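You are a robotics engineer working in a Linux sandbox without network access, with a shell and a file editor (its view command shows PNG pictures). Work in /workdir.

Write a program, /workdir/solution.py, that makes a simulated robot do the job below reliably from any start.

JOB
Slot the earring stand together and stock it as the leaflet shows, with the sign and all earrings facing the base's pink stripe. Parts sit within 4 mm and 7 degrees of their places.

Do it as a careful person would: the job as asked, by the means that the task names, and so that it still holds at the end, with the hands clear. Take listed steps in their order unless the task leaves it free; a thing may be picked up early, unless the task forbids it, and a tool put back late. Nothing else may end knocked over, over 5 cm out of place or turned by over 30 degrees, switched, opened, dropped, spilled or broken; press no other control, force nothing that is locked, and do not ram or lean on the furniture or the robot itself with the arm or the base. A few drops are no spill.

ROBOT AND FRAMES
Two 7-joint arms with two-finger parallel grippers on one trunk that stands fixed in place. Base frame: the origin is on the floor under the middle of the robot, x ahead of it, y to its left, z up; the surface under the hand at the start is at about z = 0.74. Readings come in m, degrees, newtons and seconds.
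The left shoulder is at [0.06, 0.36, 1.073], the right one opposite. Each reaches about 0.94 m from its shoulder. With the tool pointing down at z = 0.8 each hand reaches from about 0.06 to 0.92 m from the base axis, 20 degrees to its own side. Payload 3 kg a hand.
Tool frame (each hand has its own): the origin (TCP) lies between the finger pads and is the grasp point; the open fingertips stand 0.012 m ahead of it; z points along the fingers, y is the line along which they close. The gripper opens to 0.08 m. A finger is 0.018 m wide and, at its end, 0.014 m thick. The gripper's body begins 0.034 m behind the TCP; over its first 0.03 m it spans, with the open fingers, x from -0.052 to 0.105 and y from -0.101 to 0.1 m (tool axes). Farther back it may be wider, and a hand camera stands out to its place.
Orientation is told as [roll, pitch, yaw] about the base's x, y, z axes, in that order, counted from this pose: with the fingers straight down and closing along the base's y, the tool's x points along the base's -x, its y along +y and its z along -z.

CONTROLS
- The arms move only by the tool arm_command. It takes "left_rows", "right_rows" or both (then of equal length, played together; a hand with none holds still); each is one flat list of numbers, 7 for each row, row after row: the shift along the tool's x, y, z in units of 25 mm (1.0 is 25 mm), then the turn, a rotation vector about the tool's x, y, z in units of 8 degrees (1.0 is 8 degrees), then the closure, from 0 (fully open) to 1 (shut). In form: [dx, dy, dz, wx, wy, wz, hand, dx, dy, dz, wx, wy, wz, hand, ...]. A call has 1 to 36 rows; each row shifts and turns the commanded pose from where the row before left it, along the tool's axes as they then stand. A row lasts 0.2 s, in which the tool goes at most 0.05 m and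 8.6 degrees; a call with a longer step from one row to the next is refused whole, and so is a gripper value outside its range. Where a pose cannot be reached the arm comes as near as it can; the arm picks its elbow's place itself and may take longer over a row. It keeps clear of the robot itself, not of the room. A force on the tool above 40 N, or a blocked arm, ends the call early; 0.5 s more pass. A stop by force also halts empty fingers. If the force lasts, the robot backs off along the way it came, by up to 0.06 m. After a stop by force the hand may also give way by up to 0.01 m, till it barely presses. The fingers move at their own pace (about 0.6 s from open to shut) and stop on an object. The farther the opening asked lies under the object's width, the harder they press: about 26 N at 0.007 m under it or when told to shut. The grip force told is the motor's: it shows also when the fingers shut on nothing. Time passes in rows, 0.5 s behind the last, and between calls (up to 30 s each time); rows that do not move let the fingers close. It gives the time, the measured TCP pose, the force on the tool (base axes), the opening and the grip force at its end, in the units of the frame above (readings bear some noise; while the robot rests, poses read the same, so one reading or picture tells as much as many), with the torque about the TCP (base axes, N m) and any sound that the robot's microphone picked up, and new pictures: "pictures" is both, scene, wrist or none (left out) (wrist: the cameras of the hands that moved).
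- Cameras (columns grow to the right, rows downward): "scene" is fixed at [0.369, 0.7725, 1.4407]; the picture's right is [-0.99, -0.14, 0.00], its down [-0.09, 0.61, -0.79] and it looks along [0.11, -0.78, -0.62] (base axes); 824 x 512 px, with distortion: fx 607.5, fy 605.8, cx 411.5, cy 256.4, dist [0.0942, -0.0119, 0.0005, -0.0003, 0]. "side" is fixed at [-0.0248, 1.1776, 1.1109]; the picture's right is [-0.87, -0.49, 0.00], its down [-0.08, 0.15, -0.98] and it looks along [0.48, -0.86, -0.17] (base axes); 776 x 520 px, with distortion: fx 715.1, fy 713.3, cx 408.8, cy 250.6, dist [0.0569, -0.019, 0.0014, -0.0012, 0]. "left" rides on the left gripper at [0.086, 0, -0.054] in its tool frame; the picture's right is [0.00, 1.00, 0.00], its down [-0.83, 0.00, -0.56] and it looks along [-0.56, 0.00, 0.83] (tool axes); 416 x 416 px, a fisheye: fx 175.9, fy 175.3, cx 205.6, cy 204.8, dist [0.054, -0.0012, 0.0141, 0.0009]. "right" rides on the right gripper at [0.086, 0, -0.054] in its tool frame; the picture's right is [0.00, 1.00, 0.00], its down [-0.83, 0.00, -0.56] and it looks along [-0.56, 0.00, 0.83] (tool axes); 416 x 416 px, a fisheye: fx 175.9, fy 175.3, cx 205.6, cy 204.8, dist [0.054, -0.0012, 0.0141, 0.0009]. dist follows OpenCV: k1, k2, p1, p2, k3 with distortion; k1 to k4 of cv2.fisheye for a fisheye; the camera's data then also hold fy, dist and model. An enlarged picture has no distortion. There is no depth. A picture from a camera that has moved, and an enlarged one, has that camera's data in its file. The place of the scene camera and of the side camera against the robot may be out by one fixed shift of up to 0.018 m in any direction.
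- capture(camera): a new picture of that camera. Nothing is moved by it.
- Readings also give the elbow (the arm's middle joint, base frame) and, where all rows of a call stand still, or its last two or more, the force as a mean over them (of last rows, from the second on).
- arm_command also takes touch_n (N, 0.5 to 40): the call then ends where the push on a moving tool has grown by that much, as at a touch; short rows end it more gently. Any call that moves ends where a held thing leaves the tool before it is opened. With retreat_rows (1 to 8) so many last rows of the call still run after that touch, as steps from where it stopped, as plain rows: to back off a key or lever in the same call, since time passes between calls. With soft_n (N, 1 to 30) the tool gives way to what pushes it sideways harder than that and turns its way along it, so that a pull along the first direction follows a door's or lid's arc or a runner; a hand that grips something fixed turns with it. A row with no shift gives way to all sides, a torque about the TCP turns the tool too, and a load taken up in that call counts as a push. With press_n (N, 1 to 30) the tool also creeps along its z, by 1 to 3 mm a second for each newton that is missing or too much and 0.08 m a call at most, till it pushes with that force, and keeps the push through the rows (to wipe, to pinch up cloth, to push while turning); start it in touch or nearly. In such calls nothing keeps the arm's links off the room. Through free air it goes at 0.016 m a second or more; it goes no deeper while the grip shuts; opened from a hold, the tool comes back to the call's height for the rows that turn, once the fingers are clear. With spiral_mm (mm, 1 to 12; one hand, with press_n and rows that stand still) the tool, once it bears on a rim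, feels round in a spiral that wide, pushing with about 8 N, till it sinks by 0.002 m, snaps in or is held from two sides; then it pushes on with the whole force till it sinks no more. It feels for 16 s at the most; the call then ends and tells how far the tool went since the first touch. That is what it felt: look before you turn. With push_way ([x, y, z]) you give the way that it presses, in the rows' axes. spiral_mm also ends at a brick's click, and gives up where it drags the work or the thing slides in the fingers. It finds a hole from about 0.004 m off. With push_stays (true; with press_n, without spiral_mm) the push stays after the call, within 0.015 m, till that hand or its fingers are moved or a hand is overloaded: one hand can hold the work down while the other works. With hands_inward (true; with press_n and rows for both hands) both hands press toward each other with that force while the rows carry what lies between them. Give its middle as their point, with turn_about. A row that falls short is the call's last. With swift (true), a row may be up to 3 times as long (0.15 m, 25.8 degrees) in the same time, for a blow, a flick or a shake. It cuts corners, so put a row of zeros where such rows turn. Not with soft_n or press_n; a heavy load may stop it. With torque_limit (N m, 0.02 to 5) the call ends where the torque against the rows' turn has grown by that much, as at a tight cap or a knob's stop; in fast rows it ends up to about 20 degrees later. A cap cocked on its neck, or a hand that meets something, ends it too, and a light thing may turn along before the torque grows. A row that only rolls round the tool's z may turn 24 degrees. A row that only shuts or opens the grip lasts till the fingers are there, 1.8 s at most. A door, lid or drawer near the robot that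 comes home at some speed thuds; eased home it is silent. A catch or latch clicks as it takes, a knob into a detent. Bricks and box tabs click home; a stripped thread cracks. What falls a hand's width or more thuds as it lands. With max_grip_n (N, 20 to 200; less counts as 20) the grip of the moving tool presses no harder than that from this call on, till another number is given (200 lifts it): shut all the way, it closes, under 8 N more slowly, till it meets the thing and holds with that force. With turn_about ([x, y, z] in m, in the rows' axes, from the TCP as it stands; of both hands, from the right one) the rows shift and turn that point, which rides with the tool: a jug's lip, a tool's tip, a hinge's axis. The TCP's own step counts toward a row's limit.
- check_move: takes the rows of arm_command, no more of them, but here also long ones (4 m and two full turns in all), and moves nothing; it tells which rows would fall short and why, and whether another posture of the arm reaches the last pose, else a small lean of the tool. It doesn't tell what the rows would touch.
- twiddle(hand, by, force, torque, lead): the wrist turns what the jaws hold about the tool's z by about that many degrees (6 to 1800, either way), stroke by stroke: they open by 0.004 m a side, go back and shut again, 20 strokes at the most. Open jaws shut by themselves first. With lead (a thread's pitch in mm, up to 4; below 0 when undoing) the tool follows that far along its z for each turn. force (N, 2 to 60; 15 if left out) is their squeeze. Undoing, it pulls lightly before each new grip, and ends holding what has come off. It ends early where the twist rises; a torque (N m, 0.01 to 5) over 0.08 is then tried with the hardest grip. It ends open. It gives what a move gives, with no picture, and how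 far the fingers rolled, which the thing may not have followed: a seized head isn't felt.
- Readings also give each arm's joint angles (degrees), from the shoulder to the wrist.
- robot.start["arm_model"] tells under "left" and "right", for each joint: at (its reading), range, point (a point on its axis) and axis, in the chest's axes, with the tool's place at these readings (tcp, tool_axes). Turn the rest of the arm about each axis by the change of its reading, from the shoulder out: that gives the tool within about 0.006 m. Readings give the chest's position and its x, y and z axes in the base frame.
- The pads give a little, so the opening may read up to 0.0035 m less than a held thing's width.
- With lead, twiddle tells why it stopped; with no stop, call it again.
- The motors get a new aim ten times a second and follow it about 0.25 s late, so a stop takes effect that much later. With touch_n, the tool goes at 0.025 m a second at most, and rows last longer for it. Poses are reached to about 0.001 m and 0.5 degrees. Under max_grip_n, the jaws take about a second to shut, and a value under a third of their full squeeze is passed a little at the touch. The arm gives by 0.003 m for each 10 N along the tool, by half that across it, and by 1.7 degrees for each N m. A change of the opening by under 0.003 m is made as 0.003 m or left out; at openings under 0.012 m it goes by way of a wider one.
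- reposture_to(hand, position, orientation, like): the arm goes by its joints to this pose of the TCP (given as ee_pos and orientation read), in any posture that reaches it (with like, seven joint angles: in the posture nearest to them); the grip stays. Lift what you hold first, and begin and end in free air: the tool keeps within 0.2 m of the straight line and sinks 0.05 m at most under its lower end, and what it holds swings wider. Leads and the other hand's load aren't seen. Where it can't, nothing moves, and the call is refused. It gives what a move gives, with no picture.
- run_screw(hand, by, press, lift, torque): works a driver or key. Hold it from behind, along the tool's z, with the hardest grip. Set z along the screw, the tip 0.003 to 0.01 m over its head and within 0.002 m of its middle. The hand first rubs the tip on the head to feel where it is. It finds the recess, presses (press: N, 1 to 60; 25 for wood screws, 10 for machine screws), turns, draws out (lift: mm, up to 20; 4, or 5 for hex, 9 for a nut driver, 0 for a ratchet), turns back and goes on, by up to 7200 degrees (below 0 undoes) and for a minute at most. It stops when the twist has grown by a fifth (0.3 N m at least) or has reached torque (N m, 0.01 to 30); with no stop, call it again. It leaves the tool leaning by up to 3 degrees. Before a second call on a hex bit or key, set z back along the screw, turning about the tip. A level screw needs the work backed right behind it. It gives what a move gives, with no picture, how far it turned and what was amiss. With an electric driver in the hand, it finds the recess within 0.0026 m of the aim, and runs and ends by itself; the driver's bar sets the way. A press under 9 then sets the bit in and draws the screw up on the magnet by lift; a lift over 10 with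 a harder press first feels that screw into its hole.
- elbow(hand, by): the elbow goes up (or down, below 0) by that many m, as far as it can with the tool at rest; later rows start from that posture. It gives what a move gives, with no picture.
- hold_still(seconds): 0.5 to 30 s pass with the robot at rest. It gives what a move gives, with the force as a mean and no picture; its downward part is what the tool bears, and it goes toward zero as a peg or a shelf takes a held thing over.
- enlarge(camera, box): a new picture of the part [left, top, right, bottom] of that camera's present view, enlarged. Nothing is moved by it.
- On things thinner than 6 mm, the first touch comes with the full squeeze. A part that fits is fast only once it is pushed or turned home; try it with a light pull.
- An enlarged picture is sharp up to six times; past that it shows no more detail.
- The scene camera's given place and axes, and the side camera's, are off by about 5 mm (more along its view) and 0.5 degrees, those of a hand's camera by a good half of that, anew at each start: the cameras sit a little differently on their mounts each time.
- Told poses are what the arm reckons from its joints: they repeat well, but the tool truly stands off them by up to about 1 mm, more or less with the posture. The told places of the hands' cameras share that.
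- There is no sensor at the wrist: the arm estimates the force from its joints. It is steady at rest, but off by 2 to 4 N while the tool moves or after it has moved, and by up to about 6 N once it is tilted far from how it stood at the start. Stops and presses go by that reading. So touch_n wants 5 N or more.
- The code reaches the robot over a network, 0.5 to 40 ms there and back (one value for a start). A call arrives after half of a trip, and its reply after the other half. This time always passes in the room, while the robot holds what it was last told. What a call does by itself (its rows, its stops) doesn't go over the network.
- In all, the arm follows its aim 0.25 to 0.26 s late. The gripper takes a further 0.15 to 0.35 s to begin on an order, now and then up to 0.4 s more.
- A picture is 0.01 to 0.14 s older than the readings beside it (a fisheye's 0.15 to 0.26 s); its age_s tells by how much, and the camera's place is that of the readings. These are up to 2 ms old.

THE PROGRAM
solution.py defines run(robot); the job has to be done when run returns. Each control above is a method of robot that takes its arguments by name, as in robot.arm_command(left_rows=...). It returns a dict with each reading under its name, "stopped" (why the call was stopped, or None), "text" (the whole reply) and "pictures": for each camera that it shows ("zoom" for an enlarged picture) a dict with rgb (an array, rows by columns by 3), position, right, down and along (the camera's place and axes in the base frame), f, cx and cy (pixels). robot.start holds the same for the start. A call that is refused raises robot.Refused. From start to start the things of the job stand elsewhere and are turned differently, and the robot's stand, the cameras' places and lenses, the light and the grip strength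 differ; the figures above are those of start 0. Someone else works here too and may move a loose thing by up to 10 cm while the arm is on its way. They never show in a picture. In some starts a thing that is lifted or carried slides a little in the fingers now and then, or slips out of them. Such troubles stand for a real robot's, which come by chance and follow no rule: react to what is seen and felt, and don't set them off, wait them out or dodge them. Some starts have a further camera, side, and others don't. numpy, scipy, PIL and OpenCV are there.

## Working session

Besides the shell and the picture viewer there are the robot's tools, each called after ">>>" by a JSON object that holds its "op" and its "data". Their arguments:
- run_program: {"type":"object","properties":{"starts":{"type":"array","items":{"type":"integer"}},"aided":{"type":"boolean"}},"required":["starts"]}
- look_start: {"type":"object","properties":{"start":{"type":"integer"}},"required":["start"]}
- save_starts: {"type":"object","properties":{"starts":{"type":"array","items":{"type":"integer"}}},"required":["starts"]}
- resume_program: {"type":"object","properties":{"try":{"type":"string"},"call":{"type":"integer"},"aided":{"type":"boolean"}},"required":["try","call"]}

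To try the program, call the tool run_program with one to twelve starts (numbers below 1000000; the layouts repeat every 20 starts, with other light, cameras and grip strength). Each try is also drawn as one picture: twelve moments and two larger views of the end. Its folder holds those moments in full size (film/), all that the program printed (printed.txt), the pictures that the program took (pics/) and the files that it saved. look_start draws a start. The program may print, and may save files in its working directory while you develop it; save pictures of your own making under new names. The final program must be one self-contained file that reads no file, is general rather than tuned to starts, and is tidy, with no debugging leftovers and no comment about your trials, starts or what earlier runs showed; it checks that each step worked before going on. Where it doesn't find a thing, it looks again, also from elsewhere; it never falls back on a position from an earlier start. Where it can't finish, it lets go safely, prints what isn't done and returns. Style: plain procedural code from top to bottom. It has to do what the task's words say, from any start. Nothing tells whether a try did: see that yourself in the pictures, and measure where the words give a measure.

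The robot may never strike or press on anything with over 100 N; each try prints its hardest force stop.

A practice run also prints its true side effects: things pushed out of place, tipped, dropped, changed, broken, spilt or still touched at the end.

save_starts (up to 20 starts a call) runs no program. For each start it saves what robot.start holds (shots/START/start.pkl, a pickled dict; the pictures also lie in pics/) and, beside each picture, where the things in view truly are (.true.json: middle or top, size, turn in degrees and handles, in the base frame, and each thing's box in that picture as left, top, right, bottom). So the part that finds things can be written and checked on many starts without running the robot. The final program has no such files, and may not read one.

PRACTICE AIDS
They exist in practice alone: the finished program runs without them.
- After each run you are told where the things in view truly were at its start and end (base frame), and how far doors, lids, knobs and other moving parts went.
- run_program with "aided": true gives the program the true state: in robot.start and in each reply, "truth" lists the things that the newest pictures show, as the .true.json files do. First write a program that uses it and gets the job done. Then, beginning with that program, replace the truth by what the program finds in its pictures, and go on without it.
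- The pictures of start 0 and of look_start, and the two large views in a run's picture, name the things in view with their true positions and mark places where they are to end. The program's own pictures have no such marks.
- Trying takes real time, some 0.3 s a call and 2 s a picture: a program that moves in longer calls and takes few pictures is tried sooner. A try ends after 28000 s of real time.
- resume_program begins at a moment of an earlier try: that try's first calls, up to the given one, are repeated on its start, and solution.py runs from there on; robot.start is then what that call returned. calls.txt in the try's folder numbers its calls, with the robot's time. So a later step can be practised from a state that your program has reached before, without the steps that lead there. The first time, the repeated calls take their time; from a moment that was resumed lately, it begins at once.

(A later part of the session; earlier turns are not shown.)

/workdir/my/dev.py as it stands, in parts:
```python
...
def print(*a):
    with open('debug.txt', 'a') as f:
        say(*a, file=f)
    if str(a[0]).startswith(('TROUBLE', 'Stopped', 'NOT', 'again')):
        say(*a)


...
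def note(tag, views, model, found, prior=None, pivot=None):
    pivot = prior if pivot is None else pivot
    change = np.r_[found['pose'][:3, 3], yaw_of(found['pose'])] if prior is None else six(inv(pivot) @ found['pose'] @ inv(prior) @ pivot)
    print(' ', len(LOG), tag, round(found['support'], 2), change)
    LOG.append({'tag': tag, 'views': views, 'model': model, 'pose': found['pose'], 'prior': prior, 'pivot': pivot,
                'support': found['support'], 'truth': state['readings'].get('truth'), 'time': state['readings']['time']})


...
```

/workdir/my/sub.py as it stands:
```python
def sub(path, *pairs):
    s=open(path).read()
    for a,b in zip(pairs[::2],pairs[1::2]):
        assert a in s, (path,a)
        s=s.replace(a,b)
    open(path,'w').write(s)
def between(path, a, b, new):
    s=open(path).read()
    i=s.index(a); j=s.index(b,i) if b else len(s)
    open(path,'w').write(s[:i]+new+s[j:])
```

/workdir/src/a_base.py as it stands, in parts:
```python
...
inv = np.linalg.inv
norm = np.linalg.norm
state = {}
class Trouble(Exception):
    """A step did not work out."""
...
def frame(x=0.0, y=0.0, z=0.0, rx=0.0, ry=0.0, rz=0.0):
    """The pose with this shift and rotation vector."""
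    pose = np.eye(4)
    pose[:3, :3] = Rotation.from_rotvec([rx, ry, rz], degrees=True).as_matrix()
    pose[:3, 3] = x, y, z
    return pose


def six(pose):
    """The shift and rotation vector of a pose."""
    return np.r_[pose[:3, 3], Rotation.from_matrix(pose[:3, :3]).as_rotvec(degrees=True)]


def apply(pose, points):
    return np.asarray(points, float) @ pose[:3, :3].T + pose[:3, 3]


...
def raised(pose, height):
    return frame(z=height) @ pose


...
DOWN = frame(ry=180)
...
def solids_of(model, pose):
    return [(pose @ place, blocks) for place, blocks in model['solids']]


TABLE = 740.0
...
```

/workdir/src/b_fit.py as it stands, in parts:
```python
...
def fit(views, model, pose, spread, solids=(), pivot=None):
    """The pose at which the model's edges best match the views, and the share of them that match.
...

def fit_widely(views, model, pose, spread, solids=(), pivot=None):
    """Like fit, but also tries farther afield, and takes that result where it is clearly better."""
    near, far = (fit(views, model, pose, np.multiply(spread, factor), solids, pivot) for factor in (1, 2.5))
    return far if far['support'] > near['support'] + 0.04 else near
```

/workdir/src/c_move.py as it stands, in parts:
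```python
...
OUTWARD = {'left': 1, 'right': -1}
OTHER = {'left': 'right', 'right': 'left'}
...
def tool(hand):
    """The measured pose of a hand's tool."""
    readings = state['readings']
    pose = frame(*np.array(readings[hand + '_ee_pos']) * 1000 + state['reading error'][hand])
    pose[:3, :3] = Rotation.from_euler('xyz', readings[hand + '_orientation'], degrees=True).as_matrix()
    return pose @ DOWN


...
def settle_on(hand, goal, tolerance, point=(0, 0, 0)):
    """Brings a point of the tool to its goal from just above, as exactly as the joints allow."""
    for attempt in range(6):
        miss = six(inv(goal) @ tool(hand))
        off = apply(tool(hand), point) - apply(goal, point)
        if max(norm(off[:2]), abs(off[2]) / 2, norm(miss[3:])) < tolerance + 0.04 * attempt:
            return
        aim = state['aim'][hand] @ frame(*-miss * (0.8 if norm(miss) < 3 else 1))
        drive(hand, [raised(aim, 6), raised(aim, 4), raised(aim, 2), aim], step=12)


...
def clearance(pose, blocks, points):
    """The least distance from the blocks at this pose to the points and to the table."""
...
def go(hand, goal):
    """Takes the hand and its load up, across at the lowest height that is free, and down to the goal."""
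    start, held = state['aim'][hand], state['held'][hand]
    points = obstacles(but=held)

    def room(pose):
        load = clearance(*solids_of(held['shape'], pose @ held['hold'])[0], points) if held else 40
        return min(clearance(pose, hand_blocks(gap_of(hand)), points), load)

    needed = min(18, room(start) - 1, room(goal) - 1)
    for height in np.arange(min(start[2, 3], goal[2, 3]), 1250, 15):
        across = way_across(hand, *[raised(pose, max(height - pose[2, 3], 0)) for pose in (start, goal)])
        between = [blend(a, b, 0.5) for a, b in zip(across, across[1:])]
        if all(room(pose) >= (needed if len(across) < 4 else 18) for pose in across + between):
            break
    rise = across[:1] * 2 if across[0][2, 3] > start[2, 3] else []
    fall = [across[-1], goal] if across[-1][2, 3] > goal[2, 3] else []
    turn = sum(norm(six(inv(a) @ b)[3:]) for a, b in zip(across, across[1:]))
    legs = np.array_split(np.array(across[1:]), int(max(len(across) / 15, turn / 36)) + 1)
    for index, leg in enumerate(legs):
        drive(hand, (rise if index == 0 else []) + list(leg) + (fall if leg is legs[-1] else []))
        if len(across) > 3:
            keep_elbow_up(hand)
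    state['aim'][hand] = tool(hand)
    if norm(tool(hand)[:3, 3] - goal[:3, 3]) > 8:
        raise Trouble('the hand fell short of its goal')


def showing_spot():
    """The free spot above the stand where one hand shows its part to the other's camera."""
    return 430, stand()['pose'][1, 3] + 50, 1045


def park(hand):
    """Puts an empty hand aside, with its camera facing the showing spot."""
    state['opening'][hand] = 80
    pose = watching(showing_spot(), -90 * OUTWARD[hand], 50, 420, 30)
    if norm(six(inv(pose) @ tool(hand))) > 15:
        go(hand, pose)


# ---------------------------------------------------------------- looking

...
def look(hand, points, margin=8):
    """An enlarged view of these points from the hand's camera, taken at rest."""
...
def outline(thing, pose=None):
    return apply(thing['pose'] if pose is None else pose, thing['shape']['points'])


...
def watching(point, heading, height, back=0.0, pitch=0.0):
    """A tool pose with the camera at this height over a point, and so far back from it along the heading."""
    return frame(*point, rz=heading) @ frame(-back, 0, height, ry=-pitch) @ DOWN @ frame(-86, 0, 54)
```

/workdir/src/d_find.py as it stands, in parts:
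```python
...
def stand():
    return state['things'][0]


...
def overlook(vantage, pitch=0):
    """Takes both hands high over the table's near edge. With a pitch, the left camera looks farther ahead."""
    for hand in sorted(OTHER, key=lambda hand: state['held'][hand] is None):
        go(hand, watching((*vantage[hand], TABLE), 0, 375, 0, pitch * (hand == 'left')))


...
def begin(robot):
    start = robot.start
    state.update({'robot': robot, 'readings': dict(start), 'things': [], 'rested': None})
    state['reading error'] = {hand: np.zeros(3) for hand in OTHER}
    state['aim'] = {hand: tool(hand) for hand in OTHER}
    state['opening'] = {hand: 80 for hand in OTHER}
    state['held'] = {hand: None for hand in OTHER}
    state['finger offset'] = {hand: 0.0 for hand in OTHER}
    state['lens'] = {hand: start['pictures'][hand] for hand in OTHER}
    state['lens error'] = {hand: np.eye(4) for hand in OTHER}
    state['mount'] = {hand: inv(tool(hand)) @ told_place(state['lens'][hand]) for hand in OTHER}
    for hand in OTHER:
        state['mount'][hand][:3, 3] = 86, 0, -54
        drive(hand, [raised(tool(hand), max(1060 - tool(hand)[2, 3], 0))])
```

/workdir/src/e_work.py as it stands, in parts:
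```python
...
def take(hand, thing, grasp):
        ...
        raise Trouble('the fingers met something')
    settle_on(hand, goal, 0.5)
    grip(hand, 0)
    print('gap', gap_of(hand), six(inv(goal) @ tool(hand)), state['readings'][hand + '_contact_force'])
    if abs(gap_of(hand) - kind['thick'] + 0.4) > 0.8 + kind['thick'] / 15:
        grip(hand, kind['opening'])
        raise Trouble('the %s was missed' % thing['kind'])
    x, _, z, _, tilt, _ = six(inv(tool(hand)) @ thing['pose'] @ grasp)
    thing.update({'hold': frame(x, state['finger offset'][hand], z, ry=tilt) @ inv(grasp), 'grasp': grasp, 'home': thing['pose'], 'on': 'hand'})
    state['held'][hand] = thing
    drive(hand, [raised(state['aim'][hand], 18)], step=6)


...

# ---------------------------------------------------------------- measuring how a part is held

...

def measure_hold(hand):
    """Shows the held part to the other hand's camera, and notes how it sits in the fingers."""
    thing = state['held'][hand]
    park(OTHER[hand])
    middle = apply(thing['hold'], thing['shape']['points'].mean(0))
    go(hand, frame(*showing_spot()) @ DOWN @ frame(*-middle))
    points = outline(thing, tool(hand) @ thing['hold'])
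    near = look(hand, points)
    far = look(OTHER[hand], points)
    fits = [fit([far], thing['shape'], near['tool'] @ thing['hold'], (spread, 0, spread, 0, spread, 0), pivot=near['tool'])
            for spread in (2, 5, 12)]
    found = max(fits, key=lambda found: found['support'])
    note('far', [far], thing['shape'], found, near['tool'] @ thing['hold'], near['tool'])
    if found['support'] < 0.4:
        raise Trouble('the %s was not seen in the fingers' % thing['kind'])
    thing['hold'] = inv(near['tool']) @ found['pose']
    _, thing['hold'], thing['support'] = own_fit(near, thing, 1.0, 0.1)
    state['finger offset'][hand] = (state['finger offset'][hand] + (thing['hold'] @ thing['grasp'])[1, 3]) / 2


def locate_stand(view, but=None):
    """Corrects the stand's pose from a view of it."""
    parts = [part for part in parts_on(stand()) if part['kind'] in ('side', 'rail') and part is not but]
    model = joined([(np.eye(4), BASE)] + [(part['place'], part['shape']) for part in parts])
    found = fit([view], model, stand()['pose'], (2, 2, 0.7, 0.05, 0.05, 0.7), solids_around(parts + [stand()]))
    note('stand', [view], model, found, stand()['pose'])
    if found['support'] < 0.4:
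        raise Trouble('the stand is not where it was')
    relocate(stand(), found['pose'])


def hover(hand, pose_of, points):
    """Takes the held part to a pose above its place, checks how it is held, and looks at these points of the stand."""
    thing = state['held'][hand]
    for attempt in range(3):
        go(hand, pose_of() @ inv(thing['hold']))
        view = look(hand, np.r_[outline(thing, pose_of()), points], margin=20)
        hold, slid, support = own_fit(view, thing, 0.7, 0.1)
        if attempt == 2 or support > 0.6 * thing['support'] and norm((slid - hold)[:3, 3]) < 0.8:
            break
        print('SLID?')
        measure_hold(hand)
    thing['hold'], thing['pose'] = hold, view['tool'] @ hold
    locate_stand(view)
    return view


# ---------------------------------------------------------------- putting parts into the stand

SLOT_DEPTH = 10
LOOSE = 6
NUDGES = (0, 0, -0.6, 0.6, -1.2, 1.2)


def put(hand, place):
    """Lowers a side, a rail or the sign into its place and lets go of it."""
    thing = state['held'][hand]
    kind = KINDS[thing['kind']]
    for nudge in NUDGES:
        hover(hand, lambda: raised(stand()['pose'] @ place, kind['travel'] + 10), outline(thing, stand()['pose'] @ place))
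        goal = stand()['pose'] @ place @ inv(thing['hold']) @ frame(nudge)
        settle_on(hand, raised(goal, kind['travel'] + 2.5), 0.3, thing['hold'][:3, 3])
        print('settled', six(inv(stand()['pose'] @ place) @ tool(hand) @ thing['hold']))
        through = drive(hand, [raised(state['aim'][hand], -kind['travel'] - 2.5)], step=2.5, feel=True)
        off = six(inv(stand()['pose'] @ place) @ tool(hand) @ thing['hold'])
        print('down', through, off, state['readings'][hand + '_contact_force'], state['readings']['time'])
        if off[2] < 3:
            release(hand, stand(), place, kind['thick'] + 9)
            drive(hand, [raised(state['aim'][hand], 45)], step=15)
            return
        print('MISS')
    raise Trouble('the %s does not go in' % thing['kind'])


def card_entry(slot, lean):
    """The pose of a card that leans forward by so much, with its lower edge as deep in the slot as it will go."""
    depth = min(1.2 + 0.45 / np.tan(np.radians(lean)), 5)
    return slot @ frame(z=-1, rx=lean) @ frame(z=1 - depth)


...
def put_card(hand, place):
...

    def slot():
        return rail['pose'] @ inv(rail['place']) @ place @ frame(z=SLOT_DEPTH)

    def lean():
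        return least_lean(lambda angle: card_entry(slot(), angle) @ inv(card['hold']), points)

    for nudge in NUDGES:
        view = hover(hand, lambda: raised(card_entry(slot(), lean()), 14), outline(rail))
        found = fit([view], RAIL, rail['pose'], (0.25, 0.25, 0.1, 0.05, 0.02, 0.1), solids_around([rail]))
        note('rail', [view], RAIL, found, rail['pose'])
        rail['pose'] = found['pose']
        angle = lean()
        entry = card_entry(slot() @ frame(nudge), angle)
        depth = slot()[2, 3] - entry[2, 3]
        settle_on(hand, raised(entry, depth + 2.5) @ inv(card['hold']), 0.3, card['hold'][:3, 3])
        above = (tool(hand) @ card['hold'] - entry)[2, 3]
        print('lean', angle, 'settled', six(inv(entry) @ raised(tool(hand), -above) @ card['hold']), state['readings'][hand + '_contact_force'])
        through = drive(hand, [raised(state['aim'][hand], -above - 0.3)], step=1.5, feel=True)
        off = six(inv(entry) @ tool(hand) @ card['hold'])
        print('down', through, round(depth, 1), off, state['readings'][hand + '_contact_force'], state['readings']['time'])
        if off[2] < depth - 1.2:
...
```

```bash
cd /workdir && python3 - <<'E'
exec(open('my/sub.py').read())
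between('src/c_move.py','def showing_spot','# ---------------------------------------------------------------- looking','''def park(hand):
    """Puts an empty hand aside, out of the other's way."""
    state['opening'][hand] = 80
    pose = frame(420, stand()['pose'][1, 3] + 380 * OUTWARD[hand], 1070) @ DOWN
    if norm(six(inv(pose) @ tool(hand))) > 15:
        go(hand, pose)


''')
sub('src/c_move.py',
"""        load = clearance(*solids_of(held['shape'], pose @ held['hold'])[0], points) if held else 40
""","""        load = clearance(*solids_of(held['shape'], raised(pose, -8) @ held['hold'])[0], points) if held else 40
""",
"""        raise Trouble('the hand fell short of its goal')""","""        print('SHORT', hand, six(tool(hand) @ DOWN), six(goal @ DOWN), state['readings'][hand + '_joint angles'])
        raise Trouble('the hand fell short of its goal')""",
"""    for attempt in range(6):
        miss = six(inv(goal) @ tool(hand))
        off = apply(tool(hand), point) - apply(goal, point)
""","""    for attempt in range(8):
        miss = six(inv(goal) @ tool(hand))
        off = apply(tool(hand), point) - apply(goal, point)
        if attempt > 3:
            print('   settle', attempt, miss, off, state['readings'][hand + '_joint angles'], state['readings'][hand + '_contact_force'])
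""")
between('src/b_fit.py','def fit_widely',None,'''def fit_widely(views, model, pose, spread, solids=(), pivot=None, factors=(1, 2.5)):
    """Like fit, but also tries farther afield, and takes such a result where it is clearly better."""
    fits = [fit(views, model, pose, np.multiply(spread, factor), solids, pivot) for factor in factors]
    return fits[int(np.argmax([found['support'] - 0.05 * index for index, found in enumerate(fits)]))]
''')
sub('src/d_find.py',
"""    for hand in sorted(OTHER, key=lambda hand: state['held'][hand] is None):
        go(hand, watching((*vantage[hand], TABLE), 0, 375, 0, pitch * (hand == 'left')))
""","""    for hand in sorted(OTHER, key=lambda hand: tool(hand)[1, 3] * OUTWARD[hand]):
        height = 450 if state['held'][hand] else 375
        go(hand, watching((*vantage[hand], TABLE), 0, height, 0, pitch * (hand == 'left')))
""",
"    state['finger offset'] = {hand: 0.0 for hand in OTHER}\n","")
between('src/e_work.py','# ---------------------------------------------------------------- measuring how a part is held','def locate_stand','''# ---------------------------------------------------------------- putting parts into the stand

SLOT_DEPTH = 10
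LOOSE = 6
NUDGES = ((0, 0), (0, 0), (0, 0.6), (0, -0.6), (-0.9, 0), (0.9, 0))


def check_hold(hand):
    """Sees with the hand's own camera how the part sits in the fingers, where it may have slid.

    That camera sees a plate edge on: its long edges tell where it is across, its corners where it is along.
    """
    thing = state['held'][hand]
    model, hold = thing['shape'], thing['hold']
    points = outline(thing, hold)
    view = look(hand, apply(tool(hand), points[points[:, 0] > -25]), margin=14)
    pose, spread = view['tool'] @ hold, (0.7, 0.4, 2, 0.1, 0.8, 0.1)
    pivot = view['tool'] @ frame(ry=np.degrees(np.arctan2(-hold[0, 2], -hold[2, 2])))
    across = {'support': 1}
    if thing['kind'] != 'rail':
        across = fit([view], model, pose, (0, 0.4, 0, 0.1, 0, 0.1), pivot=pivot)
        pose, spread = across['pose'], (0.3, 0, 2, 0, 0.2, 0)
        ends = abs(model['ways'] @ hold[1, :3]) > 0.9
        model = {**model, 'points': model['points'][ends].repeat(3, 0), 'ways': model['ways'][ends].repeat(3, 0)}
    found = fit_widely([view], model, pose, spread, pivot=pivot, factors=(1, 2.5, 6))
    note('own %.2f' % across['support'], [view], model, found, view['tool'] @ hold, pivot)
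    thing['pose'] = found['pose'] if found['support'] > 0.45 else pose
    thing['hold'] = inv(view['tool']) @ thing['pose']


''')
between('src/e_work.py','def hover','def put(','''def hover(hand, pose, points):
    """Takes the held part to a pose above its place, checks how it is held, and looks at these points of the stand."""
    go(hand, pose @ inv(state['held'][hand]['hold']))
    check_hold(hand)
    view = look(hand, points, margin=20)
    locate_stand(view)
    return view


''')
sub('src/e_work.py',
"frame(x, state['finger offset'][hand], z, ry=tilt) @ inv(grasp), 'grasp': grasp,","frame(x, 0, z, ry=tilt) @ inv(grasp),",
"hover(hand, lambda: raised(stand()['pose'] @ place, kind['travel'] + 10), outline(thing, stand()['pose'] @ place))",
"hover(hand, raised(stand()['pose'] @ place, kind['travel'] + 20), outline(thing, stand()['pose'] @ place))",
"inv(thing['hold']) @ frame(nudge)","inv(thing['hold']) @ frame(*nudge)",
"if off[2] < 3:","if off[2] < kind['travel'] / 3:",
"hover(hand, lambda: raised(card_entry(slot(), lean()), 14), outline(rail))","hover(hand, raised(card_entry(slot(), lean()), 16), outline(rail))",
"slot() @ frame(nudge)","slot() @ frame(*nudge)",
"            measure_hold(hand)\n","")
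E
grep -n "SHOWING\|showing\|finger offset" src/*.py; my/build.sh my/dev.py
```

```text
1217 solution.py
```

>>> {"op": "run_program", "data": {"starts": [61,63,66,68,69,70,72,77], "aided": true}}

```text
start 61: the program ran to its end; ended at 510 s after 426 calls; force stops 0; side effects: none; picture: runs/017_start61/film.png
truly, at the start (base frame, m): stand base middle [0.501, -0.047, 0.75], turned -96.0 degrees; stepped side middle [0.483, -0.392, 0.839], turned -85.0 degrees; stepped side middle [0.487, -0.441, 0.839], turned -85.0 degrees; teal display card middle [0.41, -0.236, 0.777], turned -85.0 degrees; purple display card middle [0.415, -0.29, 0.777], turned -85.0 degrees; yellow display card middle [0.42, -0.345, 0.777], turned -85.0 degrees; yellow display card middle [0.46, -0.231, 0.777], turned -85.0 degrees; teal display card middle [0.465, -0.286, 0.777], turned -85.0 degrees; purple display card middle [0.47, -0.341, 0.777], turned -85.0 degrees; purple display card middle [0.51, -0.226, 0.777], turned -85.0 degrees; yellow display card middle [0.515, -0.281, 0.777], turned -85.0 degrees; teal display card middle [0.52, -0.336, 0.777], turned -85.0 degrees; card rail middle [0.374, 0.256, 0.761], turned -98.0 degrees; card rail middle [0.428, 0.248, 0.761], turned -98.0 degrees; card rail middle [0.483, 0.241, 0.761], turned -98.0 degrees; header sign middle [0.537, 0.233, 0.77], turned -98.0 degrees
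truly, at the end (base frame, m): stand base middle [0.501, -0.047, 0.75], turned -96.0 degrees; stepped side middle [0.519, 0.036, 0.841], turned -96.0 degrees; stepped side middle [0.501, -0.132, 0.841], turned -96.0 degrees; teal display card middle [0.497, -0.047, 0.849], turned -96.0 degrees; purple display card middle [0.543, -0.051, 0.884], turned -96.0 degrees; yellow display card middle [0.454, -0.042, 0.814], turned -96.0 degrees; yellow display card middle [0.459, 0.01, 0.814], turned -96.0 degrees; teal display card middle [0.503, 0.005, 0.849], turned -96.0 degrees; purple display card middle [0.549, 0.001, 0.884], turned -96.0 degrees; purple display card middle [0.536, -0.104, 0.884], turned -96.0 degrees; yellow display card middle [0.45, -0.094, 0.814], turned -96.0 degrees; teal display card middle [0.493, -0.098, 0.849], turned -96.0 degrees; card rail middle [0.541, -0.051, 0.857], turned -96.0 degrees; card rail middle [0.455, -0.042, 0.787], turned -96.0 degrees; card rail middle [0.499, -0.047, 0.822], turned -96.0 degrees; header sign middle [0.572, -0.055, 0.931], turned -96.0 degrees
TROUBLE the stand is not where it was

start 63: the program ran to its end; ended at 601 s after 485 calls; force stops 0; side effects: none; picture: runs/017_start63/film.png
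truly, at the start (base frame, m): stand base middle [0.391, -0.006, 0.75], turned 178.0 degrees; stepped side middle [0.441, -0.393, 0.839], turned -82.0 degrees; stepped side middle [0.447, -0.443, 0.839], turned -82.0 degrees; teal display card middle [0.361, -0.241, 0.777], turned -82.0 degrees; purple display card middle [0.369, -0.295, 0.777], turned -82.0 degrees; yellow display card middle [0.376, -0.35, 0.777], turned -82.0 degrees; yellow display card middle [0.411, -0.234, 0.777], turned -82.0 degrees; teal display card middle [0.418, -0.288, 0.777], turned -82.0 degrees; purple display card middle [0.426, -0.343, 0.777], turned -82.0 degrees; purple display card middle [0.46, -0.227, 0.777], turned -82.0 degrees; yellow display card middle [0.468, -0.282, 0.777], turned -82.0 degrees; teal display card middle [0.475, -0.336, 0.777], turned -82.0 degrees; card rail middle [0.318, 0.225, 0.761], turned -85.0 degrees; card rail middle [0.373, 0.23, 0.761], turned -85.0 degrees; card rail middle [0.428, 0.235, 0.761], turned -85.0 degrees; header sign middle [0.482, 0.241, 0.77], turned -85.0 degrees
truly, at the end (base frame, m): stand base middle [0.391, -0.006, 0.75], turned 178.0 degrees; stepped side middle [0.475, -0.018, 0.841], turned 178.0 degrees; stepped side middle [0.305, -0.013, 0.841], turned 178.0 degrees; teal display card middle [0.391, -0.003, 0.849], turned 178.0 degrees; purple display card middle [0.336, -0.047, 0.884], turned 178.0 degrees; yellow display card middle [0.339, 0.041, 0.814], turned 178.0 degrees; yellow display card middle [0.391, 0.041, 0.814], turned 178.0 degrees; teal display card middle [0.443, -0.004, 0.849], turned 178.0 degrees; purple display card middle [0.388, -0.048, 0.884], turned 178.0 degrees; purple display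 card middle [0.441, -0.05, 0.884], turned 178.0 degrees; yellow display card middle [0.443, 0.039, 0.814], turned 178.0 degrees; teal display card middle [0.339, -0.001, 0.849], turned 178.0 degrees; card rail middle [0.389, -0.047, 0.857], turned 178.0 degrees; card rail middle [0.392, 0.039, 0.787], turned 178.0 degrees; card rail middle [0.391, -0.004, 0.822], turned 178.0 degrees; header sign middle [0.388, -0.078, 0.931], turned 178.0 degrees

start 66: the program ran to its end; ended at 389 s after 316 calls; force stops 0; side effects: none; picture: runs/017_start66/film.png
truly, at the start (base frame, m): stand base middle [0.442, -0.106, 0.75], turned -91.0 degrees; stepped side middle [0.418, -0.485, 0.839], turned -93.0 degrees; stepped side middle [0.416, -0.535, 0.839], turned -93.0 degrees; teal display card middle [0.369, -0.32, 0.777], turned -93.0 degrees; purple display card middle [0.366, -0.375, 0.777], turned -93.0 degrees; yellow display card middle [0.363, -0.43, 0.777], turned -93.0 degrees; yellow display card middle [0.419, -0.323, 0.777], turned -93.0 degrees; teal display card middle [0.416, -0.378, 0.777], turned -93.0 degrees; purple display card middle [0.413, -0.433, 0.777], turned -93.0 degrees; purple display card middle [0.469, -0.325, 0.777], turned -93.0 degrees; yellow display card middle [0.466, -0.38, 0.777], turned -93.0 degrees; teal display card middle [0.463, -0.435, 0.777], turned -93.0 degrees; card rail middle [0.35, 0.145, 0.761], turned -81.0 degrees; card rail middle [0.404, 0.154, 0.761], turned -81.0 degrees; card rail middle [0.459, 0.163, 0.761], turned -81.0 degrees; header sign middle [0.513, 0.171, 0.77], turned -81.0 degrees
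truly, at the end (base frame, m): stand base middle [0.442, -0.106, 0.75], turned -91.0 degrees; stepped side middle [0.452, -0.021, 0.841], turned -91.0 degrees; stepped side middle [0.449, -0.191, 0.841], turned -91.0 degrees; teal display card middle [0.369, -0.32, 0.777], turned -93.0 degrees; purple display card middle [0.437, -0.146, 0.761], turned -91.0 degrees; yellow display card middle [0.363, -0.43, 0.777], turned -93.0 degrees; yellow display card middle [0.419, -0.323, 0.777], turned -93.0 degrees; teal display card middle [0.416, -0.378, 0.777], turned -93.0 degrees; purple display card middle [0.484, -0.104, 0.89], turned -90.0 degrees; purple display card middle [0.484, -0.052, 0.886], turned -90.0 degrees; yellow display card middle [0.466, -0.38, 0.777], turned -93.0 degrees; teal display card middle [0.463, -0.435, 0.777], turned -93.0 degrees; card rail middle [0.484, -0.106, 0.864], turned -90.0 degrees; card rail middle [0.395, -0.105, 0.787], turned -91.0 degrees; card rail middle [0.44, -0.106, 0.822], turned -91.0 degrees; header sign middle [0.513, -0.108, 0.931], turned -91.0 degrees
TROUBLE the stand is not where it was
TROUBLE the card cannot be reached
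TROUBLE the card cannot be reached
TROUBLE the card cannot be reached
Stopped, because the card cannot be reached. Not done: a purple card, a teal card, a teal card, a teal card, a yellow card, a yellow card, a yellow card.

start 68: the program crashed; ended at 612 s after 504 calls; force stops 0; side effects: none; picture: runs/017_start68/film.png
truly, at the start (base frame, m): stand base middle [0.435, -0.08, 0.75], turned -96.0 degrees; stepped side middle [0.417, -0.436, 0.839], turned -85.0 degrees; stepped side middle [0.421, -0.486, 0.839], turned -85.0 degrees; teal display card middle [0.345, -0.28, 0.777], turned -85.0 degrees; purple display card middle [0.35, -0.335, 0.777], turned -85.0 degrees; yellow display card middle [0.355, -0.39, 0.777], turned -85.0 degrees; yellow display card middle [0.395, -0.276, 0.777], turned -85.0 degrees; teal display card middle [0.4, -0.33, 0.777], turned -85.0 degrees; purple display card middle [0.404, -0.385, 0.777], turned -85.0 degrees; purple display card middle [0.445, -0.271, 0.777], turned -85.0 degrees; yellow display card middle [0.45, -0.326, 0.777], turned -85.0 degrees; teal display card middle [0.454, -0.381, 0.777], turned -85.0 degrees; card rail middle [0.329, 0.214, 0.761], turned -96.0 degrees; card rail middle [0.384, 0.208, 0.761], turned -96.0 degrees; card rail middle [0.438, 0.202, 0.761], turned -96.0 degrees; header sign middle [0.493, 0.197, 0.77], turned -96.0 degrees
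truly, at the end (base frame, m): stand base middle [0.435, -0.08, 0.75], turned -96.0 degrees; stepped side middle [0.454, 0.004, 0.841], turned -96.0 degrees; stepped side middle [0.435, -0.165, 0.841], turned -96.0 degrees; teal display card middle [0.429, -0.132, 0.849], turned -96.0 degrees; purple display card middle [0.471, -0.136, 0.884], turned -96.0 degrees; yellow display card middle [0.385, -0.127, 0.814], turned -96.0 degrees; yellow display card middle [0.388, -0.075, 0.814], turned -96.0 degrees; teal display card middle [0.431, -0.08, 0.849], turned -96.0 degrees; purple display card middle [0.476, -0.084, 0.884], turned -96.0 degrees; purple display card middle [0.483, -0.033, 0.884], turned -96.0 degrees; yellow display card middle [0.394, -0.024, 0.814], turned -96.0 degrees; teal display card middle [0.437, -0.028, 0.849], turned -96.0 degrees; card rail middle [0.475, -0.084, 0.857], turned -96.0 degrees; card rail middle [0.39, -0.075, 0.787], turned -96.0 degrees; card rail middle [0.433, -0.08, 0.822], turned -96.0 degrees; header sign middle [0.507, -0.088, 0.931], turned -96.0 degrees
TROUBLE the fingers met something
TROUBLE no rail can be gripped
TROUBLE no rail can be gripped
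Traceback (most recent call last):
  File "solution.py", line 1154, in run
    overlook(VANTAGES[0])
    ~~~~~~~~^^^^^^^^^^^^^
  File "solution.py", line 643, in overlook
    go(hand, watching((*vantage[hand], TABLE), 0, height, 0, pitch * (hand == 'left')))
    ~~^^^^^^^^^^^^^^^^^^^^^^^^^^^^^^^^^^^^^^^^^^^^^^^^^^^^^^^^^^^^^^^^^^^^^^^^^^^^^^^^^
  File "solution.py", line 535, in go
    raise Trouble('the hand fell short of its goal')
<run_path>.Trouble: the hand fell short of its goal

start 69: the program ran to its end; ended at 504 s after 409 calls; force stops 0; side effects: none; picture: runs/017_start69/film.png
truly, at the start (base frame, m): stand base middle [0.425, -0.033, 0.75], turned -97.0 degrees; stepped side middle [0.444, -0.386, 0.839], turned -88.0 degrees; stepped side middle [0.446, -0.436, 0.839], turned -88.0 degrees; teal display card middle [0.379, -0.226, 0.777], turned -88.0 degrees; purple display card middle [0.381, -0.281, 0.777], turned -88.0 degrees; yellow display card middle [0.384, -0.336, 0.777], turned -88.0 degrees; yellow display card middle [0.429, -0.224, 0.777], turned -88.0 degrees; teal display card middle [0.431, -0.279, 0.777], turned -88.0 degrees; purple display card middle [0.434, -0.334, 0.777], turned -88.0 degrees; purple display card middle [0.479, -0.222, 0.777], turned -88.0 degrees; yellow display card middle [0.481, -0.277, 0.777], turned -88.0 degrees; teal display card middle [0.484, -0.332, 0.777], turned -88.0 degrees; card rail middle [0.34, 0.242, 0.761], turned -95.0 degrees; card rail middle [0.395, 0.236, 0.761], turned -95.0 degrees; card rail middle [0.45, 0.231, 0.761], turned -95.0 degrees; header sign middle [0.504, 0.226, 0.77], turned -95.0 degrees
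truly, at the end (base frame, m): stand base middle [0.425, -0.033, 0.75], turned -97.0 degrees; stepped side middle [0.444, 0.051, 0.841], turned -97.0 degrees; stepped side middle [0.424, -0.118, 0.841], turned -97.0 degrees; teal display card middle [0.421, -0.033, 0.849], turned -97.0 degrees; purple display card middle [0.466, -0.038, 0.884], turned -97.0 degrees; yellow display card middle [0.378, -0.027, 0.814], turned -97.0 degrees; yellow display card middle [0.384, 0.024, 0.814], turned -97.0 degrees; teal display card middle [0.427, 0.018, 0.849], turned -97.0 degrees; purple display card middle [0.473, 0.014, 0.884], turned -97.0 degrees; purple display card middle [0.46, -0.09, 0.884], turned -97.0 degrees; yellow display card middle [0.374, -0.079, 0.814], turned -97.0 degrees; teal display card middle [0.417, -0.084, 0.849], turned -97.0 degrees; card rail middle [0.465, -0.037, 0.857], turned -97.0 degrees; card rail middle [0.38, -0.027, 0.787], turned -97.0 degrees; card rail middle [0.423, -0.033, 0.822], turned -97.0 degrees; header sign middle [0.496, -0.041, 0.931], turned -97.0 degrees

start 70: the program ran to its end; ended at 512 s after 428 calls; force stops 0; side effects: none; picture: runs/017_start70/film.png
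truly, at the start (base frame, m): stand base middle [0.499, 0.052, 0.75], turned -84.0 degrees; stepped side middle [0.507, -0.289, 0.839], turned -86.0 degrees; stepped side middle [0.511, -0.338, 0.839], turned -86.0 degrees; teal display card middle [0.437, -0.131, 0.777], turned -86.0 degrees; purple display card middle [0.441, -0.186, 0.777], turned -86.0 degrees; yellow display card middle [0.445, -0.241, 0.777], turned -86.0 degrees; yellow display card middle [0.487, -0.128, 0.777], turned -86.0 degrees; teal display card middle [0.491, -0.183, 0.777], turned -86.0 degrees; purple display card middle [0.495, -0.237, 0.777], turned -86.0 degrees; purple display card middle [0.536, -0.124, 0.777], turned -86.0 degrees; yellow display card middle [0.541, -0.179, 0.777], turned -86.0 degrees; teal display card middle [0.545, -0.234, 0.777], turned -86.0 degrees; card rail middle [0.382, 0.346, 0.761], turned -103.0 degrees; card rail middle [0.436, 0.334, 0.761], turned -103.0 degrees; card rail middle [0.49, 0.322, 0.761], turned -103.0 degrees; header sign middle [0.543, 0.311, 0.77], turned -103.0 degrees
truly, at the end (base frame, m): stand base middle [0.499, 0.052, 0.75], turned -84.0 degrees; stepped side middle [0.518, -0.031, 0.841], turned -84.0 degrees; stepped side middle [0.499, 0.138, 0.841], turned -84.0 degrees; teal display card middle [0.495, 0.052, 0.849], turned -84.0 degrees; purple display card middle [0.541, 0.056, 0.884], turned -84.0 degrees; yellow display card middle [0.452, 0.047, 0.814], turned -84.0 degrees; yellow display card middle [0.447, 0.099, 0.814], turned -84.0 degrees; teal display card middle [0.49, 0.103, 0.849], turned -84.0 degrees; purple display card middle [0.535, 0.108, 0.884], turned -84.0 degrees; purple display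 card middle [0.546, 0.005, 0.884], turned -84.0 degrees; yellow display card middle [0.46, -0.005, 0.814], turned -84.0 degrees; teal display card middle [0.503, 0.001, 0.849], turned -84.0 degrees; card rail middle [0.454, 0.047, 0.787], turned -84.0 degrees; card rail middle [0.497, 0.052, 0.822], turned -84.0 degrees; card rail middle [0.539, 0.057, 0.857], turned -84.0 degrees; header sign middle [0.571, 0.06, 0.931], turned -84.0 degrees

start 72: the program ran to its end; ended at 543 s after 448 calls; force stops 0; side effects: none; picture: runs/017_start72/film.png
truly, at the start (base frame, m): stand base middle [0.646, -0.055, 0.75], turned -84.0 degrees; stepped side middle [0.642, -0.388, 0.839], turned -90.0 degrees; stepped side middle [0.642, -0.438, 0.839], turned -90.0 degrees; teal display card middle [0.583, -0.226, 0.777], turned -90.0 degrees; purple display card middle [0.583, -0.281, 0.777], turned -90.0 degrees; yellow display card middle [0.583, -0.336, 0.777], turned -90.0 degrees; yellow display card middle [0.633, -0.226, 0.777], turned -90.0 degrees; teal display card middle [0.633, -0.281, 0.777], turned -90.0 degrees; purple display card middle [0.633, -0.336, 0.777], turned -90.0 degrees; purple display card middle [0.683, -0.226, 0.777], turned -90.0 degrees; yellow display card middle [0.683, -0.281, 0.777], turned -90.0 degrees; teal display card middle [0.683, -0.336, 0.777], turned -90.0 degrees; card rail middle [0.541, 0.245, 0.761], turned -97.0 degrees; card rail middle [0.595, 0.239, 0.761], turned -97.0 degrees; card rail middle [0.65, 0.232, 0.761], turned -97.0 degrees; header sign middle [0.704, 0.225, 0.77], turned -97.0 degrees
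truly, at the end (base frame, m): stand base middle [0.646, -0.055, 0.75], turned -84.0 degrees; stepped side middle [0.646, 0.031, 0.841], turned -84.0 degrees; stepped side middle [0.663, -0.138, 0.841], turned -84.0 degrees; teal display card middle [0.642, -0.055, 0.849], turned -84.0 degrees; purple display card middle [0.686, -0.05, 0.884], turned -84.0 degrees; yellow display card middle [0.598, -0.06, 0.814], turned -84.0 degrees; yellow display card middle [0.593, -0.009, 0.814], turned -84.0 degrees; teal display card middle [0.639, -0.004, 0.849], turned -84.0 degrees; purple display card middle [0.682, 0.001, 0.884], turned -84.0 degrees; purple display card middle [0.692, -0.103, 0.884], turned -84.0 degrees; yellow display card middle [0.605, -0.111, 0.814], turned -84.0 degrees; teal display card middle [0.649, -0.107, 0.849], turned -84.0 degrees; card rail middle [0.643, -0.055, 0.822], turned -84.0 degrees; card rail middle [0.6, -0.06, 0.787], turned -84.0 degrees; card rail middle [0.686, -0.05, 0.857], turned -84.0 degrees; header sign middle [0.717, -0.048, 0.931], turned -84.0 degrees
TROUBLE the rail is not where it was
TROUBLE the sign slipped out of the fingers

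start 77: the program ran to its end; ended at 505 s after 425 calls; force stops 0; side effects: none; picture: runs/017_start77/film.png
truly, at the start (base frame, m): stand base middle [0.647, -0.053, 0.75], turned -90.0 degrees; stepped side middle [0.668, -0.386, 0.839], turned -87.0 degrees; stepped side middle [0.671, -0.436, 0.839], turned -87.0 degrees; teal display card middle [0.601, -0.228, 0.777], turned -87.0 degrees; purple display card middle [0.604, -0.282, 0.777], turned -87.0 degrees; yellow display card middle [0.607, -0.337, 0.777], turned -87.0 degrees; yellow display card middle [0.651, -0.225, 0.777], turned -87.0 degrees; teal display card middle [0.654, -0.28, 0.777], turned -87.0 degrees; purple display card middle [0.657, -0.335, 0.777], turned -87.0 degrees; purple display card middle [0.701, -0.222, 0.777], turned -87.0 degrees; yellow display card middle [0.704, -0.277, 0.777], turned -87.0 degrees; teal display card middle [0.707, -0.332, 0.777], turned -87.0 degrees; card rail middle [0.521, 0.225, 0.761], turned -94.0 degrees; card rail middle [0.576, 0.222, 0.761], turned -94.0 degrees; card rail middle [0.63, 0.218, 0.761], turned -94.0 degrees; header sign middle [0.685, 0.214, 0.77], turned -94.0 degrees
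truly, at the end (base frame, m): stand base middle [0.647, -0.053, 0.75], turned -89.0 degrees; stepped side middle [0.655, 0.032, 0.841], turned -89.0 degrees; stepped side middle [0.657, -0.138, 0.841], turned -89.0 degrees; teal display card middle [0.643, -0.053, 0.849], turned -89.0 degrees; purple display card middle [0.688, -0.052, 0.884], turned -89.0 degrees; yellow display card middle [0.599, -0.053, 0.814], turned -89.0 degrees; yellow display card middle [0.599, -0.002, 0.814], turned -89.0 degrees; teal display card middle [0.643, -0.001, 0.849], turned -89.0 degrees; purple display card middle [0.688, 0.0, 0.884], turned -89.0 degrees; purple display card middle [0.689, -0.105, 0.884], turned -89.0 degrees; yellow display card middle [0.602, -0.105, 0.814], turned -89.0 degrees; teal display card middle [0.646, -0.105, 0.849], turned -89.0 degrees; card rail middle [0.687, -0.052, 0.857], turned -89.0 degrees; card rail middle [0.601, -0.053, 0.787], turned -89.0 degrees; card rail middle [0.645, -0.053, 0.822], turned -89.0 degrees; header sign middle [0.719, -0.052, 0.931], turned -89.0 degrees
TROUBLE the rail slipped out of the fingers
```

```bash
cd /workdir && cat > my/st.py <<'E'
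import sys,re,glob
for d in sorted(glob.glob('/workdir/runs/%s_*'%sys.argv[1])):
    k='';out=[];n=0;miss=0;wide=0
    for l in open(d+'/debug.txt'):
        if l.startswith('PLAN'): k=l.split()[2]; n+=1
        m=re.match(r'\s+(\d+) own (\S+) (\S+) \[(.*)\]',l)
        if m:
            v=[float(x) for x in m.group(4).split()]
            if abs(v[2])>1.6 or abs(v[0])>1.2 or abs(v[4])>1.2 or float(m.group(3))<0.45 or float(m.group(2))<0.45: out.append('%s#%s %s/%s x%.1f z%.1f t%.1f'%(k,m.group(1),m.group(2),m.group(3),v[0],v[2],v[4]))
        if l.startswith('MISS'): out.append('MISS '+k)
        if l.startswith('SHORT'): out.append(l.strip()[:200])
        if l.startswith('   settle 7'): out.append('UNSETTLED')
        if 'slipped' in l and l.startswith('TROUBLE'): out.append('DROP %s lift %d'%(k,n))
        if l.startswith('WIDE right'): wide=min(wide,float(l.split(',')[1]))
    print(d[-8:],wide,' | '.join(out))
E
python3 my/st.py 017; grep -v WIDE runs/017_start66/debug.txt | sed -n '/state11/,/state7/p' | cut -c1-150 | head -90
```

```text
_start61 -0.463 UNSETTLED | card#82 0.49/0.84 x0.1 z6.3 t-0.5 | card#106 0.61/0.91 x0.6 z4.8 t0.4 | card#112 0.57/0.95 x-0.1 z3.1 t-0.0
_start63 -0.4699 
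_start66 -0.4259 UNSETTLED
_start68 -0.5421 MISS side | rail#85 1.00/0.82 x0.2 z-1.8 t-1.5 | MISS card | MISS card | MISS card | MISS card | MISS card | MISS card | SHORT right [ 347.14 -210.73  967.17   -3.34  -14.58   44.07] [ 366. -290. 1061.    0.   -0.    0.] [48.7, -10.0, -12.9, 144.8, 163.8, -32.8, -175.8]
_start69 -0.4799 rail#36 1.00/0.89 x-0.1 z2.4 t-0.2 | card#74 0.75/0.86 x0.2 z3.7 t-0.1
_start70 0 side#26 0.82/0.68 x1.4 z-1.5 t-0.8 | UNSETTLED | UNSETTLED | MISS card
_start72 0 DROP sign lift 7 | MISS sign | card#116 0.73/0.93 x-0.9 z6.0 t-1.0 | card#122 0.72/0.88 x0.7 z4.9 t0.5
_start77 0 DROP rail lift 3 | sign#64 0.75/0.9 x-0.2 z-7.4 t0.1 | UNSETTLED | card#117 0.83/0.88 x-0.0 z2.7 t-0.1
SAVE state11 202.6
PLAN left rail 1.24 [ 0.  0.  5.  0. -0.  0.] 202.6
  45 take 0.92 [-0.44  0.16  1.39 -0.    0.01 -0.12]
gap 25.3 [ 0.18 -0.24  0.04  0.1  -0.1   0.09] [-1.4, -0.5, 0.1]
  46 own 1.00 0.9 [-0.16  0.35  0.2  -0.01 -0.34 -0.09]
  47 stand 0.78 [-0.27  0.1   0.53  0.09 -0.06  0.04]
settled [-0.18  0.31 14.5  -0.1  -0.14 -0.03]
down False [-0.07 -0.09  0.1  -0.1  -0.14 -0.03] [-1.5, -2.5, -0.5] 223.9
  48 stand 0.73 [ 0.1  -0.08 -0.42  0.01  0.07 -0.05]
  49 after 0.91 [-0.43  0.38  0.04  0.25 -0.01  0.04]
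SAVE state10 227.0
PLAN left sign 0.57 [ 0.  0. 44.  0. -0.  0.] 227.0
  50 take 0.74 [-0.11  1.56  0.12 -0.2   0.   -0.06]
   settle 4 [-0.54  0.52 -0.15  0.1  -0.1   0.04] [ 0.6  -0.45  0.15] [35.7, 23.8, -11.0, 137.4, 13.6, 19.7, -68.2] [0.0, -0.8, -2.4]
   settle 5 [ 0.05  0.01  0.25  0.1  -0.1   0.04] [ 0.    0.05 -0.25] [35.5, 23.8, -10.9, 137.5, 13.5, 19.7, -68.2] [-1.0, -1.1, -0.8]
gap 4.0 [ 0.06 -0.09  0.05 -0.1   0.2  -0.26] [-1.1, -0.3, -1.4]
  51 own 0.81 0.56 [-0.03  0.26  0.39  0.08 -0.01 -0.04]
  52 stand 0.84 [-0.33  0.02  0.12 -0.05  0.02  0.03]
   settle 4 [-0.25 -0.13 -0.04 -0.15 -0.2   0.36] [-0.02 -0.41  0.04] [51.5, 22.9, -6.2, 100.9, 2.6, 56.3, -47.4] [-1.3, -1.3, 2.0]
settled [ 0.36 -0.03 32.54  0.15 -0.2  -0.36]
down False [ 0.11 -0.02 -0.26  0.15 -0.2  -0.36] [-1.2, -0.8, -0.4] 257.2
  53 stand 0.82 [ 0.03 -0.33  0.09 -0.03 -0.02 -0.18]
  54 after 0.78 [-0.02 -0.28  1.1  -0.23  0.22 -0.16]
SAVE state9 261.0
PLAN right card 0.43 [  0.   0.  55.   0.  -0. 180.] 261.0
  55 take 0.91 [-1.03 -0.94 -0.24 -1.8  -0.13  0.23]
gap 1.3 [ 0.22  0.07  0.16  0.1  -0.1   0.11] [-0.5, -0.4, 1.3]
  56 own 0.83 0.93 [ 0.09  0.67 -0.3   0.01 -0.1   0.11]
  57 stand 0.74 [ 0.08 -0.04 -0.49  0.2  -0.06  0.04]
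  58 rail 0.85 [-0.51  0.12  0.02  0.    0.   -0.1 ]
   settle 4 [-0.04  0.67 -0.28 -0.04  0.06 -0.06] [-0.76  0.    0.1 ] [33.0, 0.1, -1.3, 147.7, -21.3, 21.8, -37.9] [-0.3, -0.9, 0.1]
   settle 5 [-0.07 -0.64 -0.16  0.16 -0.15  0.31] [0.73 0.21 0.34] [32.8, 0.1, -1.3, 147.7, -21.3, 21.4, -37.6] [-0.1, -0.7, 1.2]
   settle 6 [-0.06 -0.35 -0.64  0.16 -0.15  0.31] [0.33 0.21 0.74] [32.8, 0.0, -1.2, 147.8, -21.2, 21.5, -37.6] [-0.9, 0.1, 0.7]
lean 14.0 settled [-0.22  0.32 -0.08  0.16  0.15 -0.31] [-0.9, 0.1, 0.7]
down False 2.9 [-0.35 -0.35 -0.72 -0.14 -0.11 -0.14] [-0.2, 0.3, 0.8] 294.1
  59 stand 0.69 [ 0.82 -0.62  1.43 -0.03  0.   -0.03]
  60 after 0.87 [-0.78  0.37 -0.95 -0.2  -0.44 -0.33]
SAVE state8 300.3
PLAN right card 0.47 [  0.   0.  55.   0.  -0. 180.] 300.3
  61 take 0.9 [-1.49 -1.9   0.03 -1.78 -0.06  0.32]
gap 1.3 [-0.03 -0.39  0.56 -0.1  -0.    0.2 ] [-1.1, 0.3, 1.0]
  62 own 0.87 0.93 [ 0.17  0.7   0.16  0.04 -0.07  0.05]
  63 stand 0.7 [-0.47  0.87 -1.67  0.08 -0.05 -0.08]
  64 rail 0.74 [-0.41  0.01 -0.01  0.01  0.    0.02]
   settle 4 [ 0.3  -0.23 -0.66  0.44 -0.08 -0.18] [ 0.45 -0.23  0.81] [38.2, 4.3, -1.3, 142.0, -24.8, 23.4, -29.9] [-0.7, 0.2, 1.2]
   settle 5 [ 0.3  -0.03 -0.3   0.04 -0.27 -0.13] [-0.01 -0.04  0.31] [38.0, 4.3, -1.2, 142.0, -23.7, 23.3, -30.9] [-1.4, -1.6, 0.3]
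lean 15.0 settled [ 0.04 -0.01  0.    0.04  0.27  0.13] [-1.4, -1.6, 0.3]
down False 2.8 [ 0.05 -0.43 -0.38  0.04  0.27  0.13] [0.0, -0.4, 0.0] 326.4
  65 stand 0.66 [-0.38 -0.61  0.18 -0.03  0.03  0.14]
  66 after 0.84 [ 0.07  0.13 -0.14 -1.92 -0.11 -0.23]
SAVE state7 332.8
```

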